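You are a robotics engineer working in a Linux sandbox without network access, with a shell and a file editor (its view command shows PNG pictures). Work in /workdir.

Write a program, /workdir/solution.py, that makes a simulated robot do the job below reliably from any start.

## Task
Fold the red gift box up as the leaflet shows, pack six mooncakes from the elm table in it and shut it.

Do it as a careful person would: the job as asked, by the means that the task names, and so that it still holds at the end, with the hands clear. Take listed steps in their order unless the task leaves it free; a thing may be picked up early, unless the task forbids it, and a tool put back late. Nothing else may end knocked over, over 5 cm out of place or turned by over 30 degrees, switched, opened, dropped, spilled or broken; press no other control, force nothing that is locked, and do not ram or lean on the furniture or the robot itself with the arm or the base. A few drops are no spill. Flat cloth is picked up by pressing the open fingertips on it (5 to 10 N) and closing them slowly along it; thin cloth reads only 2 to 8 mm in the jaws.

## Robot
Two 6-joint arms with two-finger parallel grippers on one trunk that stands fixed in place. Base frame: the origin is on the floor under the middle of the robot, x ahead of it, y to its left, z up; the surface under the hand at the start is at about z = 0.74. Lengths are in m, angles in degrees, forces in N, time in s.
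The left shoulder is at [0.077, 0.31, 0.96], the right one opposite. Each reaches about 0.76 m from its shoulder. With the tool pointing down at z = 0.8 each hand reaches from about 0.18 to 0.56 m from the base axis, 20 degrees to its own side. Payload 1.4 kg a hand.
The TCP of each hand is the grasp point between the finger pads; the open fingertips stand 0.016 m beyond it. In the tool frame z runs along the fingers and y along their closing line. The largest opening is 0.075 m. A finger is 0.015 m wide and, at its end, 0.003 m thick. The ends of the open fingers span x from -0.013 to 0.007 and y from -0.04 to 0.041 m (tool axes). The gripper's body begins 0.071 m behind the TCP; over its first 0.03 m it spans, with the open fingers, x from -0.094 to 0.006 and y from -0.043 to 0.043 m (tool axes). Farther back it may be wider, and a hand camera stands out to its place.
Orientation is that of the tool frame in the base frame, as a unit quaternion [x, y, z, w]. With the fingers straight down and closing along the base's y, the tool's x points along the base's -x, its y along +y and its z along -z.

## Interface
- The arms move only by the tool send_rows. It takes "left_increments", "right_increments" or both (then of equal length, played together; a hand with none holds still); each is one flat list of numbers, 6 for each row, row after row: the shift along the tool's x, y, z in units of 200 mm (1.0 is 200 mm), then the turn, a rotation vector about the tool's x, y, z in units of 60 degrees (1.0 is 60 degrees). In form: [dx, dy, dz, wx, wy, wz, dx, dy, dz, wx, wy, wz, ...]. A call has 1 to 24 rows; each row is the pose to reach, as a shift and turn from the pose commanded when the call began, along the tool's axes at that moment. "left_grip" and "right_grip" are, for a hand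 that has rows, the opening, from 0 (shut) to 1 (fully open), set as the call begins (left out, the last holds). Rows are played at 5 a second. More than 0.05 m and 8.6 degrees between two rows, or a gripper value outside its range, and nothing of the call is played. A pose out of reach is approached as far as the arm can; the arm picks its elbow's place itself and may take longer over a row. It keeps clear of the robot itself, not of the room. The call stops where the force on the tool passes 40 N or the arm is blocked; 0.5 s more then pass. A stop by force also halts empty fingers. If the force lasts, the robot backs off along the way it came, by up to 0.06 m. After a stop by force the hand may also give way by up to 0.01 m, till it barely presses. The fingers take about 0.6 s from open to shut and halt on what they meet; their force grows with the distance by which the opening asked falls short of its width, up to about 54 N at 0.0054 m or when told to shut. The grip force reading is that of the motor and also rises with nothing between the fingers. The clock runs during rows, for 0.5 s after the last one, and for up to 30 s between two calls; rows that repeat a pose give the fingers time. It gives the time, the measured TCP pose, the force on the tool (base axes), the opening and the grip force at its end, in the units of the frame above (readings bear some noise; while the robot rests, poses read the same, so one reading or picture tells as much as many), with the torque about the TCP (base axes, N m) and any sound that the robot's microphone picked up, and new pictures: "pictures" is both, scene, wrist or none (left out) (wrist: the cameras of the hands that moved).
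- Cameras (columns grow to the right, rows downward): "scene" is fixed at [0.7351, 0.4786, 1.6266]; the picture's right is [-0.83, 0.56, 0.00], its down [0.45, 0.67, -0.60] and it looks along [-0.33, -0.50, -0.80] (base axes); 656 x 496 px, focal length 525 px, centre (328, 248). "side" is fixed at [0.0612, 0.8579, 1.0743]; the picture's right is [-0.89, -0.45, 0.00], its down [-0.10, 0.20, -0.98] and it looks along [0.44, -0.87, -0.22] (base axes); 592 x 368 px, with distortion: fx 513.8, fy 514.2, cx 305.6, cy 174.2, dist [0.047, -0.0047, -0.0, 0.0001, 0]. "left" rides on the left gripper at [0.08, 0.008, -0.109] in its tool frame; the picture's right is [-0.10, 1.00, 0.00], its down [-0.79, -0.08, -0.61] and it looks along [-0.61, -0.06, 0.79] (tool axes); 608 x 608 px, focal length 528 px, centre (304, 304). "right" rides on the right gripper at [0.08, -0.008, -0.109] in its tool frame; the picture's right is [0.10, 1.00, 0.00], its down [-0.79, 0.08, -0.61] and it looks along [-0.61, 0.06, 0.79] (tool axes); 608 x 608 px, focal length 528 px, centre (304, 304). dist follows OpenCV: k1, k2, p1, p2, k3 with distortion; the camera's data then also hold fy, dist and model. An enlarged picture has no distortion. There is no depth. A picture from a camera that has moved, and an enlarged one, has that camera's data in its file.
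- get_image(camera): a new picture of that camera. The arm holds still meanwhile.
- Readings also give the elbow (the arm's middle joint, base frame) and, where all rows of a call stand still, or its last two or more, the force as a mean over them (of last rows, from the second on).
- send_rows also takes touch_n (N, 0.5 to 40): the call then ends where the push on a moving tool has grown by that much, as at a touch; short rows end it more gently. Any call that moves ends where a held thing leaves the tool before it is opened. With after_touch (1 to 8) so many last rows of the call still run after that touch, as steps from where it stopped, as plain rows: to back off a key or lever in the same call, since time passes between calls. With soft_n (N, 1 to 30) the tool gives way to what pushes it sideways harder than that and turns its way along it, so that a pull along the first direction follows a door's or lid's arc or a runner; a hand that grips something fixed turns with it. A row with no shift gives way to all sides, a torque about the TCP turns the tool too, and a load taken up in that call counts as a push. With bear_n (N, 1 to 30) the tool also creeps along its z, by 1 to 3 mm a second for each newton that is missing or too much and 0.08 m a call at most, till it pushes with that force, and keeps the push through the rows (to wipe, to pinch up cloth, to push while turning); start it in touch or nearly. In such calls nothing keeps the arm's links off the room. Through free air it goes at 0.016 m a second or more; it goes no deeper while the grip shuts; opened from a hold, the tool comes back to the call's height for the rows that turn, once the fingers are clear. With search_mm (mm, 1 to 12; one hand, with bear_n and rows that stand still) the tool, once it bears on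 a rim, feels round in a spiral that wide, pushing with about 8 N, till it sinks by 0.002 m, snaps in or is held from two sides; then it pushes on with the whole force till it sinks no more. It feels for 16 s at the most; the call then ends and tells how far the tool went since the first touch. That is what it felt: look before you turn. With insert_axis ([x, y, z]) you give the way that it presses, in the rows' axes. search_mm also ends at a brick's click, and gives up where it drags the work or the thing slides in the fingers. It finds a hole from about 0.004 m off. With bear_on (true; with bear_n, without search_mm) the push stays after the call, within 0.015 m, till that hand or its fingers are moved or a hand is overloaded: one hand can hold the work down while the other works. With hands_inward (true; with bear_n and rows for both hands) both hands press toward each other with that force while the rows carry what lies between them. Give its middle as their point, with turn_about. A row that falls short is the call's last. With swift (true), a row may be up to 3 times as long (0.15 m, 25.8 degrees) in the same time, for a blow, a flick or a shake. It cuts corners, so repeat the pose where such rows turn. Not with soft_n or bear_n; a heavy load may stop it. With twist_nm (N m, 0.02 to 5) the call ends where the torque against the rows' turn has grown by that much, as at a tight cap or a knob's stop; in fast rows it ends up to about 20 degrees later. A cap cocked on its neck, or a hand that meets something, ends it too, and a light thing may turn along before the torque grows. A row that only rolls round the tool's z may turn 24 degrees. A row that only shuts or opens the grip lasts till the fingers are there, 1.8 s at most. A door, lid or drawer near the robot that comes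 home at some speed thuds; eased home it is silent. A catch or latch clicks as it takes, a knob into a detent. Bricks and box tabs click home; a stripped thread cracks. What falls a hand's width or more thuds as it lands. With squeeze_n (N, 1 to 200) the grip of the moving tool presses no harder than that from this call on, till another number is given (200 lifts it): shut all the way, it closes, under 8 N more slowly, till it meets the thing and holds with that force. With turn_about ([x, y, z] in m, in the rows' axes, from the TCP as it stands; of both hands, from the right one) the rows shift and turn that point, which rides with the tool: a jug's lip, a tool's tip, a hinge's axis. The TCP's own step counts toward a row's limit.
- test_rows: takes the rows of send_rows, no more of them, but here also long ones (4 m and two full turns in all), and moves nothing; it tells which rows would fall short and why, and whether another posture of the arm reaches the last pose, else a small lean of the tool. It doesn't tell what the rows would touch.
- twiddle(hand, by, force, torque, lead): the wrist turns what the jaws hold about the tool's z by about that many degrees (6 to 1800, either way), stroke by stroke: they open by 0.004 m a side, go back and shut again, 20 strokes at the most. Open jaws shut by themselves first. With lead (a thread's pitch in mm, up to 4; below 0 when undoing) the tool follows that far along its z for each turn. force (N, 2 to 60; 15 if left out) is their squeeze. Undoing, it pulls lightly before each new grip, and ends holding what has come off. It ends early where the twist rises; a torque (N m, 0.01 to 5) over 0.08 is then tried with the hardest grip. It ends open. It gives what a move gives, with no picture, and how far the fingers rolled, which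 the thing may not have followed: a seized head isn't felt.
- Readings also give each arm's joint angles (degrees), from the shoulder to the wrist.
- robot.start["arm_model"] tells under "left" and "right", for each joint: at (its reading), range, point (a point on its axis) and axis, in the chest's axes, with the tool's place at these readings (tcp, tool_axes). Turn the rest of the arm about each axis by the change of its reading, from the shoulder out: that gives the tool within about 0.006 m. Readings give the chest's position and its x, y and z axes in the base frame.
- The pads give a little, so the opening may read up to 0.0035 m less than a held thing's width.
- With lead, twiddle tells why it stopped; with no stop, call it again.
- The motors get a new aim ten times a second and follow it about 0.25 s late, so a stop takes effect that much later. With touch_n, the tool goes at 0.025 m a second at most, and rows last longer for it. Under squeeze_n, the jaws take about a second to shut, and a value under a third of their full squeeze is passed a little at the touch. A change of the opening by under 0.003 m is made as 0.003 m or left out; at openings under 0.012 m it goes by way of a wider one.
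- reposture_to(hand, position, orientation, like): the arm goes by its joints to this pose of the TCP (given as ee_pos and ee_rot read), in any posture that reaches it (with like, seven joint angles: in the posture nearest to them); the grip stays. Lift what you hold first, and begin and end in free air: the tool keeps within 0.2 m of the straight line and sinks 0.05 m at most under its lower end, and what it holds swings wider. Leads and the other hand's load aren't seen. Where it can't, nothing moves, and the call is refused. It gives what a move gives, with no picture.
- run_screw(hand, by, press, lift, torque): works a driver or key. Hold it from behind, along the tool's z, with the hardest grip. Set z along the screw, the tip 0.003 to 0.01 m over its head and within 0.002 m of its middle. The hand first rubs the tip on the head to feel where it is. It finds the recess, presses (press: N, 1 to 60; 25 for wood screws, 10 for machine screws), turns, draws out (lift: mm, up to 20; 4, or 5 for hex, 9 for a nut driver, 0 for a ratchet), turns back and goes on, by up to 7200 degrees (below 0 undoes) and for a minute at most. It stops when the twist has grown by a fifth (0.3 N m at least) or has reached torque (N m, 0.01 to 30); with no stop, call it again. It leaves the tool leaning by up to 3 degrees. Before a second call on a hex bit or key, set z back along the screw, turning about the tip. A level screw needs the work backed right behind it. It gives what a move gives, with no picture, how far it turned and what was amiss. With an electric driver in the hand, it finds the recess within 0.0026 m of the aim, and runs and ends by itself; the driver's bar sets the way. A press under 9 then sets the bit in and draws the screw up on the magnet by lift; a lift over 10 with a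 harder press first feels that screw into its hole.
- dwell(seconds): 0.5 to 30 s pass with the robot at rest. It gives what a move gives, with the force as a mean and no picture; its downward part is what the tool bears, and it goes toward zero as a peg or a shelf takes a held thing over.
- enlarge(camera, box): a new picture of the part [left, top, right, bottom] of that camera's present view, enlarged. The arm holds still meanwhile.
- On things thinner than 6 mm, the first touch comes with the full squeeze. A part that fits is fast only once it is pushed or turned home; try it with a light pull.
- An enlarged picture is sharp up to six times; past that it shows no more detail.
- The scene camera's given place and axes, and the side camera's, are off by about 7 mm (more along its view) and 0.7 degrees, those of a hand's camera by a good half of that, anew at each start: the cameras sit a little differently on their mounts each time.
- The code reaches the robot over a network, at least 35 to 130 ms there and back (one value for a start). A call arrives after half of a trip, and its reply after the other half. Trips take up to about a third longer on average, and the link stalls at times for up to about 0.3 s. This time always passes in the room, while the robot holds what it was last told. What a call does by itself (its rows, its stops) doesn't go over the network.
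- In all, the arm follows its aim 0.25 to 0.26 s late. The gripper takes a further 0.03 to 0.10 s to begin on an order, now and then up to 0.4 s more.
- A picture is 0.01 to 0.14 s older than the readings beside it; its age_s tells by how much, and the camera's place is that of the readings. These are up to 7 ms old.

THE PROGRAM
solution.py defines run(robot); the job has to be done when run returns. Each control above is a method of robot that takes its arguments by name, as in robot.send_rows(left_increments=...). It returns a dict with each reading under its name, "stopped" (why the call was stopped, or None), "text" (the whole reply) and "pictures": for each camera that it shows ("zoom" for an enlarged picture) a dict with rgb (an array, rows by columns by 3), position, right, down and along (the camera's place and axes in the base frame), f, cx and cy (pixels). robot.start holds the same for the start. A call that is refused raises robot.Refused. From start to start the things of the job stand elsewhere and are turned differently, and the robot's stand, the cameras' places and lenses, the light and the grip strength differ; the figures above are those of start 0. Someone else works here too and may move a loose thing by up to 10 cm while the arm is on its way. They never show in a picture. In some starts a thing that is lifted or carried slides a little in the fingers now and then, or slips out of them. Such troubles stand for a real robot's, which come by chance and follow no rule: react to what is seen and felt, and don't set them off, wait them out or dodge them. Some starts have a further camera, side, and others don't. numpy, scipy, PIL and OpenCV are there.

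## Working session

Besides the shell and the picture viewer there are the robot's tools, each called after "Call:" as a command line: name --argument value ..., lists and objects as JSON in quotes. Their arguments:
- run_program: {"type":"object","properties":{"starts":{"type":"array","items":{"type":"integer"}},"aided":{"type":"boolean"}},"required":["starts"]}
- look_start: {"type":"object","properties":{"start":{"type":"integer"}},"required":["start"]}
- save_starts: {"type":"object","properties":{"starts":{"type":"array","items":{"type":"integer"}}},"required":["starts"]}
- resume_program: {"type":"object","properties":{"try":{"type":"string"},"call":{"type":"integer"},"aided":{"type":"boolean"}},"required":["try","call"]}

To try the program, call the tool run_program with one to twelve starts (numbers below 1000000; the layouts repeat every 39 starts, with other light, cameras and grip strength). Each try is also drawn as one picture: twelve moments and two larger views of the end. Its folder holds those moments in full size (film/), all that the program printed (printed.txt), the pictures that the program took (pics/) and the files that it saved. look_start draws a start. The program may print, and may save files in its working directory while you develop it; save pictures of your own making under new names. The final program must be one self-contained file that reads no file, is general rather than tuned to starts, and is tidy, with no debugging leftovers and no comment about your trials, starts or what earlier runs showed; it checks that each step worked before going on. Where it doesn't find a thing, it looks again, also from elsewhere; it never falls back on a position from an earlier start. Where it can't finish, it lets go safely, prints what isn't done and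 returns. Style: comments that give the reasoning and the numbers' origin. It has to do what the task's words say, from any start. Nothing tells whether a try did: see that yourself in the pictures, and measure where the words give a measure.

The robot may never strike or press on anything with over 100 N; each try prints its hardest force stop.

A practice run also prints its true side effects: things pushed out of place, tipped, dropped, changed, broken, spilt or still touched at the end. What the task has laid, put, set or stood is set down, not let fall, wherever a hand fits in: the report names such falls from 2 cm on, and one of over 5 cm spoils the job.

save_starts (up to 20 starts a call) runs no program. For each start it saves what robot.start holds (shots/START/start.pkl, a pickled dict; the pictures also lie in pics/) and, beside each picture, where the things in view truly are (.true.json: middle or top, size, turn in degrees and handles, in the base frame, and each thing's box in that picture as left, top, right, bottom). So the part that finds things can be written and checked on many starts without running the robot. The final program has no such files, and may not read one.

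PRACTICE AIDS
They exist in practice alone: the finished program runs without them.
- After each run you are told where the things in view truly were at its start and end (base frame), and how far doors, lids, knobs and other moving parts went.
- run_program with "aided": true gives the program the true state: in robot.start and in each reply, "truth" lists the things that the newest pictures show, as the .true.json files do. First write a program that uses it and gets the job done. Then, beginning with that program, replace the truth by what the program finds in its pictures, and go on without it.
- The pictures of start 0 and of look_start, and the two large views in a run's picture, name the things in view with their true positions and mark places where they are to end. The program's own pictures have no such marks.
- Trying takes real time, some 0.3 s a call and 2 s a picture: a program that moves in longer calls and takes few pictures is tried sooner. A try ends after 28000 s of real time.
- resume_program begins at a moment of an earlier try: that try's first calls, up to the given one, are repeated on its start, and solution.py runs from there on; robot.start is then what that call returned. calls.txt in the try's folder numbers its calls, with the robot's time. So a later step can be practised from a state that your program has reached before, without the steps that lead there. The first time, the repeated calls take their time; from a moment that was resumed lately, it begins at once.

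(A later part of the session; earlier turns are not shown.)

```bash
cd /workdir && ls && wc -l dev/*.py
```

```text
dev
pics
runs
shots
solution.py
start0
view
    15 dev/apex.py
    27 dev/ba.py
   183 dev/core.py
     9 dev/dog.py
    21 dev/e1.py
    25 dev/e10.py
    14 dev/e11.py
    26 dev/e12.py
    22 dev/e13.py
    22 dev/e14.py
    24 dev/e15.py
    21 dev/e16.py
    14 dev/e17.py
    29 dev/e18.py
     8 dev/e19.py
    19 dev/e2.py
     7 dev/e20.py
    17 dev/e21.py
     4 dev/e22.py
    17 dev/e23.py
    20 dev/e24.py
    16 dev/e25.py
     6 dev/e26.py
    12 dev/e27.py
     6 dev/e28.py
    21 dev/e29.py
    22 dev/e3.py
     5 dev/e30.py
    24 dev/e31.py
     6 dev/e32.py
    10 dev/e33.py
    19 dev/e34.py
    15 dev/e35.py
    18 dev/e36.py
    10 dev/e37.py
    28 dev/e38.py
    38 dev/e39.py
    19 dev/e4.py
    37 dev/e40.py
    10 dev/e41.py
    15 dev/e42.py
    12 dev/e43.py
    16 dev/e44.py
    14 dev/e45.py
    15 dev/e46.py
    33 dev/e47.py
    16 dev/e48.py
    19 dev/e49.py
    16 dev/e5.py
     7 dev/e50.py
    33 dev/e51.py
    39 dev/e52.py
    38 dev/e53.py
    11 dev/e54.py
    29 dev/e55.py
    14 dev/e6.py
    10 dev/e7.py
    14 dev/e8.py
    20 dev/e9.py
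   126 dev/est.py
    14 dev/fitcol.py
    54 dev/fitcol2.py
    21 dev/fitcol3.py
    47 dev/flat.py
    23 dev/geo.py
    35 dev/kin.py
    37 dev/lag.py
    19 dev/leaf.py
    13 dev/mock0.py
    90 dev/model.py
    16 dev/mont.py
    10 dev/off.py
    16 dev/plot.py
    67 dev/pnp.py
    16 dev/rect.py
    84 dev/rig0.py
    95 dev/rig1.py
   224 dev/rig2.py
    77 dev/shape.py
   397 dev/sk.py
   214 dev/sk2.py
   131 dev/sk_old.py
   176 dev/sk_pinch.py
    23 dev/stiff.py
    20 dev/stiff2.py
    43 dev/study.py
    20 dev/t1.py
    13 dev/tab.py
    12 dev/tabz.py
    11 dev/top.py
    61 dev/vis.py
  3442 total
```

```bash
cd /workdir && cat dev/core.py dev/model.py dev/shape.py
```

```text
import copy
import functools
import itertools

import numpy as np
import cv2
from scipy.optimize import least_squares
from scipy.spatial.distance import cdist
from scipy.spatial.transform import Rotation

X, Y, Z = np.eye(3)
SIDES = ("left", "right")


def unit(v):
    v = np.asarray(v, float)
    return v / np.linalg.norm(v)


def rot(vector):
    """Rotation matrix of a rotation vector in radians."""
    return cv2.Rodrigues(np.asarray(vector, float))[0]


def turn(axis, degrees):
    return rot(unit(axis) * np.radians(degrees))


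def rotvec(matrix):
    return Rotation.from_matrix(matrix).as_rotvec()


def pose(rotation=None, position=(0, 0, 0)):
    T = np.eye(4)
    if rotation is not None:
        T[:3, :3] = rotation
    T[:3, 3] = position
    return T


def inverse(T):
    return pose(T[:3, :3].T, -T[:3, :3].T @ T[:3, 3])


def apply(T, points):
    return np.asarray(points, float) @ T[:3, :3].T + T[:3, 3]


def about(point, rotation):
    """The motion that turns about a point."""
    point = np.asarray(point, float)
    return pose(rotation, point - rotation @ point)


def nudge(six):
    return pose(rot(six[3:6]), six[:3])


def blend(A, B, share):
    R = A[:3, :3] @ rot(share * rotvec(A[:3, :3].T @ B[:3, :3]))
    return pose(R, A[:3, 3] + share * (B[:3, 3] - A[:3, 3]))


def gap(A, B):
    """Distance in metres and angle in degrees between two poses."""
    return (np.linalg.norm(A[:3, 3] - B[:3, 3]),
            np.degrees(np.linalg.norm(rotvec(A[:3, :3].T @ B[:3, :3]))))


def aim(along, camera_side):
    """Tool axes with the fingers along a direction and the tool's x (the camera) toward a side."""
    z = unit(along)
    x = unit(np.asarray(camera_side, float) - z * np.dot(camera_side, z))
    return np.column_stack([x, np.cross(z, x), z])


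def angle_about(a, b, axis):
    return np.degrees(np.arctan2(np.dot(np.cross(a, b), axis),
                                 np.dot(a, b) - np.dot(a, axis) * np.dot(b, axis)))


class Chain:
    """The six joints of an arm, from robot.start["arm_model"]."""

    def __init__(self, model, chest):
        used = [0, 1, 3, 4, 5, 6]
        self.used = used
        self.at = np.array(model["at"])[used]
        self.range = np.array(model["range"])[used]
        self.point = apply(chest, np.array(model["point"])[used])
        self.axis = np.array([unit(chest[:3, :3] @ model["axis"][k]) for k in used])
        axes = Rotation.from_matrix(np.array(model["tool_axes"]).T).as_matrix()
        self.tool = chest @ pose(axes, model["tcp"])
        p, a = self.point, self.axis
        # The last two axes meet in the wrist point, which makes the inverse a closed form.
        self.wrist = p[5] + a[5] * np.dot(p[4] - p[5], a[5])
        self.wrist_in_tool = apply(inverse(self.tool), self.wrist)

    def frames(self, q):
        T, out = np.eye(4), []
        for point, axis, angle in zip(self.point, self.axis, np.radians(q - self.at)):
            T = T @ about(point, rot(axis * angle))
            out.append(T)
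        return out

    def forward(self, q):
        return self.frames(q)[-1] @ self.tool

    def lines(self, q):
        """Points on the joints' axes and their directions at these angles."""
        frames = self.frames(q)
        return (np.array([apply(F, p) for F, p in zip(frames, self.point)]),
                np.array([F[:3, :3] @ a for F, a in zip(frames, self.axis)]))

    def weight_torques(self, q):
        """What each joint carries (N m), for the link masses of a light arm of this size."""
        p, a = self.lines(q)
        T = self.forward(q)
        centres = np.array([(p[1] + p[2]) / 2, (p[2] + p[3]) / 2, (p[3] + p[4]) / 2,
                            apply(T, self.wrist_in_tool), apply(T, [-0.044, 0, -0.09])])
        weights = -9.81 * np.outer([1.5, 1.0, 0.5, 0.4, 0.75], Z)
        return np.array([0.0] + [np.cross(centres[j - 1:] - p[j], weights[j - 1:]).sum(0) @ a[j]
                                 for j in range(1, 6)])

    def joints(self, T):
        """Joint angles (elbow up) for a tool pose, or None beyond the arm's length."""
        p, a = self.point, self.axis
        wrist = apply(T, self.wrist_in_tool)
        q = np.zeros(6)
        q[0] = angle_about(self.wrist - p[0], wrist - p[0], a[0])
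        back = about(p[0], turn(a[0], -q[0]))
        T, wrist, n = back @ T, apply(back, wrist), a[1]
        link = T[:3, 2] - n * np.dot(T[:3, 2], n)
        if np.linalg.norm(link) < 1e-3:
            return None
        pitch = angle_about(self.wrist - p[3], link, n)
        reach = wrist - turn(n, pitch) @ (self.wrist - p[3]) - p[1]
        upper, fore = p[2] - p[1], p[3] - p[2]
        lu, lf, d = (np.linalg.norm(np.cross(v, n)) for v in (upper, fore, reach))
        bend = (d * d - lu * lu - lf * lf) / (2 * lu * lf)
        if abs(bend) > 1:
            return None
        elbow = np.degrees(np.arccos(bend)) - angle_about(upper, fore, n)
        q[1] = angle_about(upper + turn(n, elbow) @ fore, reach, n)
        q[2] = elbow * np.sign(np.dot(a[2], n))
        q[3] = (pitch - q[1] - elbow) * np.sign(np.dot(a[3], n))
        R = turn(n, -pitch) @ T[:3, :3]
        q[4] = angle_about(self.tool[:3, 2], R[:, 2], a[4])
        q[5] = angle_about(self.tool[:3, 0], turn(a[4], -q[4]) @ R[:, 0], a[5])
        middle = self.range.mean(1)
        return (self.at + q - middle + 180) % 360 - 180 + middle

    def margin(self, T):
        """Degrees left to the nearest joint limit; negative where the pose is out of reach."""
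        q = self.joints(T)
        if q is None:
            return -90.0
        return float(min((q - self.range[:, 0]).min(), (self.range[:, 1] - q).min()))


class View:
    """A picture with its pinhole model; T is the camera's pose (x right, y down, z along)."""

    def __init__(self, data):
        self.rgb = data.get("rgb")
        self.f, self.centre = data["f"], np.array([data["cx"], data["cy"]], float)
        axes = np.column_stack([data["right"], data["down"], data["along"]])
        self.T = pose(Rotation.from_matrix(axes).as_matrix(), data["position"])

    def project(self, points, T=None):
        local = apply(inverse(self.T if T is None else T), points)
        # Pixel centres lie at whole numbers in the array, at halves in the camera's data.
        return self.f * local[..., :2] / np.maximum(local[..., 2:], 1e-3) + self.centre - 0.5

    def rays(self, pixels, T=None):
        flat = (np.asarray(pixels, float) + 0.5 - self.centre) / self.f
        local = np.concatenate([flat, np.ones_like(flat[..., :1])], -1)
        return local @ (self.T if T is None else T)[:3, :3].T

    def on_level(self, pixels, height, T=None):
        T = self.T if T is None else T
        rays = self.rays(pixels, T)
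        return T[:3, 3] + rays * (height - T[2, 3]) / rays[..., 2:]


# ---------------------------------------------------------------------------------------------
# The carton. Box frame: origin on the table under the middle of the floor panel, y toward the
# lid, z up. Outlines are the die line of the flat blank in mm; creases lie in the card's
# middle plane.

MM = 0.001
CARD = 2.7 * MM


def mirrored(half):
    return list(half) + [(-x, y) for x, y in half[::-1]]


def die_line():
    """name: (parent, point on the crease, crease axis that folds the panel up, outline)."""
    panels = {
        "floor": (None, (0, 0), X, mirrored([(96.4, -74.1), (96.4, 74.2)])),
        "front": ("floor", (0, -74.1), -X, mirrored([(97.9, -115.2), (97.9, -74.1)])),
        "rim": ("front", (0, -115.2), -X, mirrored([(94.1, -121.9), (94.1, -115.2)])),
        "inner": ("rim", (0, -121.9), -X, mirrored([(90.9, -162), (94.1, -121.9)])),
        "back": ("floor", (0, 74.2), X, mirrored([(96.4, 74.2), (96.4, 115.2)])),
        "lid": ("back", (0, 115.2), X, mirrored([(92.5, 115.2), (92.5, 253.1)])),
        "flap": ("lid", (0, 253.1), X, mirrored([(87, 253.1), (75.5, 285.6)])),
    }
    halves = {
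        "side": ("floor", (96.4, 0), -Y, [(96.4, -70.7), (137.5, -70.7), (137.5, 70.7), (96.4, 70.7)]),
        "front ear": ("side", (118, -70.7), -X,
                      [(100, -70.7), (100, -124.8), (125.7, -124.8), (135.6, -104.8), (135.6, -70.7)]),
        "back ear": ("side", (118, 70.7), X,
                     [(100, 70.7), (135.6, 70.7), (135.6, 98.9), (125.6, 118.8), (100, 118.8)]),
        "wing": ("lid", (92.2, 184), -Y, [(92.2, 121.1), (96.9, 122.1), (101.9, 124.4), (110.7, 132.9),
                                          (117.9, 143.5), (125, 157.4), (125, 233.5), (92.2, 245.9)]),
    }
    for name, (parent, (x, y), axis, outline) in halves.items():
        for s in (1, -1):
            panels[name, s] = ((parent, s) if parent in halves else parent, (s * x, y), axis * [1, s, 1],
                               [(s * a, b) for a, b in outline[::s]])
    return {name: (parent, np.array([*point, 1.35]) * MM, axis, np.array(outline) * MM)
            for name, (parent, point, axis, outline) in panels.items()}


PANELS = die_line()
NAMES = list(PANELS)
CREASES = NAMES[1:]


def lineage(name):
    """The creases between a panel and the floor."""
    return [] if name == "floor" else [name] + lineage(PANELS[name][0])


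def fold(angles):
    """Each panel's motion from its place in the flat blank, for crease angles in degrees."""
    out = {"floor": np.eye(4)}
    for name in CREASES:
        parent, point, axis, _ = PANELS[name]
        out[name] = out[parent] @ about(point, turn(axis, angles.get(name, 0.0)))
    return out


def cut_edges(spacing=3 * MM):
    """Points along the cut edges of the flat blank: place, outward normal, panel number."""
    def covered(p):
        return any(cv2.pointPolygonTest((o / MM).astype(np.float32), tuple(p / MM), False) >= 0
                   for *_, o in PANELS.values())

    def tab(name, p):
        return name == "inner" and p[1] < -161 * MM and 34 * MM < abs(p[0]) < 72 * MM

    lines = [(name, a, b) for name, (*_, o) in PANELS.items() for a, b in zip(o, np.roll(o, -1, 0))]
    rows = []
    for name, a, b in lines:
        count = int(np.linalg.norm(b - a) / spacing)
        normal = unit([b[1] - a[1], a[0] - b[0]])
        for share in (np.arange(count) + 0.5) / max(count, 1):
            p = a + share * (b - a)
            if not covered(p + 2 * MM * normal) and not tab(name, p):
                rows.append([*p, *normal, NAMES.index(name)])
    for s in (1, -1):
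        for x in s * np.arange(39, 69, 3) * MM:
            rows += [[x, -164.9 * MM, 0, -1, NAMES.index("inner")],
                     [x, -65.9 * MM, 0, -1, 0], [x, -70.7 * MM, 0, 1, 0]]
    rows = np.array(rows)
    flat = np.zeros((len(rows), 1))
    return np.hstack([rows[:, :2], flat]), np.hstack([rows[:, 2:4], flat]), rows[:, 4].astype(int)


EDGE_AT, EDGE_OUT, EDGE_PANEL = cut_edges()


# ---------------------------------------------------------------------------------------------
# The robot's shape as balls (x, y, z, radius), for choosing poses that touch nothing.

TIP = pose(None, [0, 0, 16 * MM])     # the fingertips' middle in the tool frame
JAWS = 0.075
STIFFNESS = np.array([80, 80, 80, 10, 10, 10.0])     # N m per rad: torque over command minus reading


def finger_balls():
    """One finger in the tip frame, its inner face at y = 0: a wedge that widens away from the camera."""
    balls = []
    for back in (2, 7, 13, 20, 28, 37, 47, 58, 70):
        radius = np.interp(back, [0, 26, 70], [1.5, 3.8, 11])
        heel = np.interp(back, [0, 46, 61, 70], [-6, -40, -55, -88]) + radius
        count = 2 + int((6 - radius - heel) / (radius + 5))
        balls += [(x, radius, -back, radius) for x in np.linspace(6 - radius, heel, count)]
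    return np.array(balls) * MM


FINGER = finger_balls()
PALM = MM * np.array([(x, y, -96, 15) for x in (-80, -56, -32, -8) for y in (-30, -10, 10, 30)]
                     + [(-44, 0, z, 32) for z in (-125, -150, -180)]
                     + [(10, 0, -160, 12), (36, 0, -152, 12), (62, 0, -144, 12), (90, 0, -136, 22)])


def hand_balls(T, width):
    fingers = FINGER + [0, width / 2, 0, 0]
    balls = np.vstack([fingers, fingers * [1, -1, 1, 1], PALM])
    return np.column_stack([apply(T, balls[:, :3]), balls[:, 3]])


def arm_balls(chain, q):
    """The wrist's motor, the forearm and the upper arm."""
    p, a = chain.lines(q)
    wrist = p[5] + a[5] * np.dot(p[4] - p[5], a[5])
    centres = ([wrist + 0.035 * a[4], wrist + 0.068 * a[4], (wrist + 0.05 * a[4] + p[3]) / 2]
               + [p[3] + (p[2] - p[3]) * u for u in (0, 0.2, 0.4, 0.6, 0.8, 1)]
               + [p[2] + (p[1] - p[2]) * u for u in (0.25, 0.5, 0.75)])
    return np.column_stack([centres, [0.032] * 3 + [0.04] * 9])


def coarse(balls):
    """Enough of a hand's and arm's balls to tell the distance between two arms."""
    return balls[[0, 12, 20, 26, 31, 35, 36, 48, 56, 62, 67, 71, 72, 75, 84, 87] + list(range(88, len(balls)))]


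def between(a, b):
    return (cdist(a[:, :3], b[:, :3]) - a[:, 3:] - b[:, 3]).min()


def from_trunk(balls):
    """Room left to the beam and the arms' feet, as wide as the robot's own check takes them."""
    x, y, z, r = balls.T
    beam = np.hypot(np.maximum(x - 0.162, 0), np.maximum(np.maximum(0.775 - z, z - 0.858), 0))
    feet = np.sqrt((x - 0.06) ** 2 + (abs(y) - 0.3) ** 2 + np.maximum(z - 0.96, 0) ** 2) - 0.07
    return (np.minimum(beam, feet) - r).min()


def panel_sides():
    """Each panel as eight half planes (normal x, normal y, offset)."""
    out = []
    for *_, outline in PANELS.values():
        normals = np.array([unit([b[1] - a[1], a[0] - b[0]]) for a, b in zip(outline, np.roll(outline, -1, 0))])
        out.append(np.resize(np.column_stack([normals, (normals * outline).sum(1)]), (8, 3)))
    return np.array(out)


PANEL_SIDES = panel_sides()


def from_panels(motions, balls):
    """The distance of each ball from each panel."""
    local = (balls[:, :3] - motions[:, None, :3, 3]) @ motions[:, :3, :3]
    beside = (PANEL_SIDES[..., :2] @ local[..., :2].transpose(0, 2, 1) - PANEL_SIDES[..., 2:]).max(1)
    return np.hypot(np.maximum(beside, 0), np.maximum(abs(local[..., 2] - CARD / 2) - CARD / 2, 0)) - balls[:, 3]
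```

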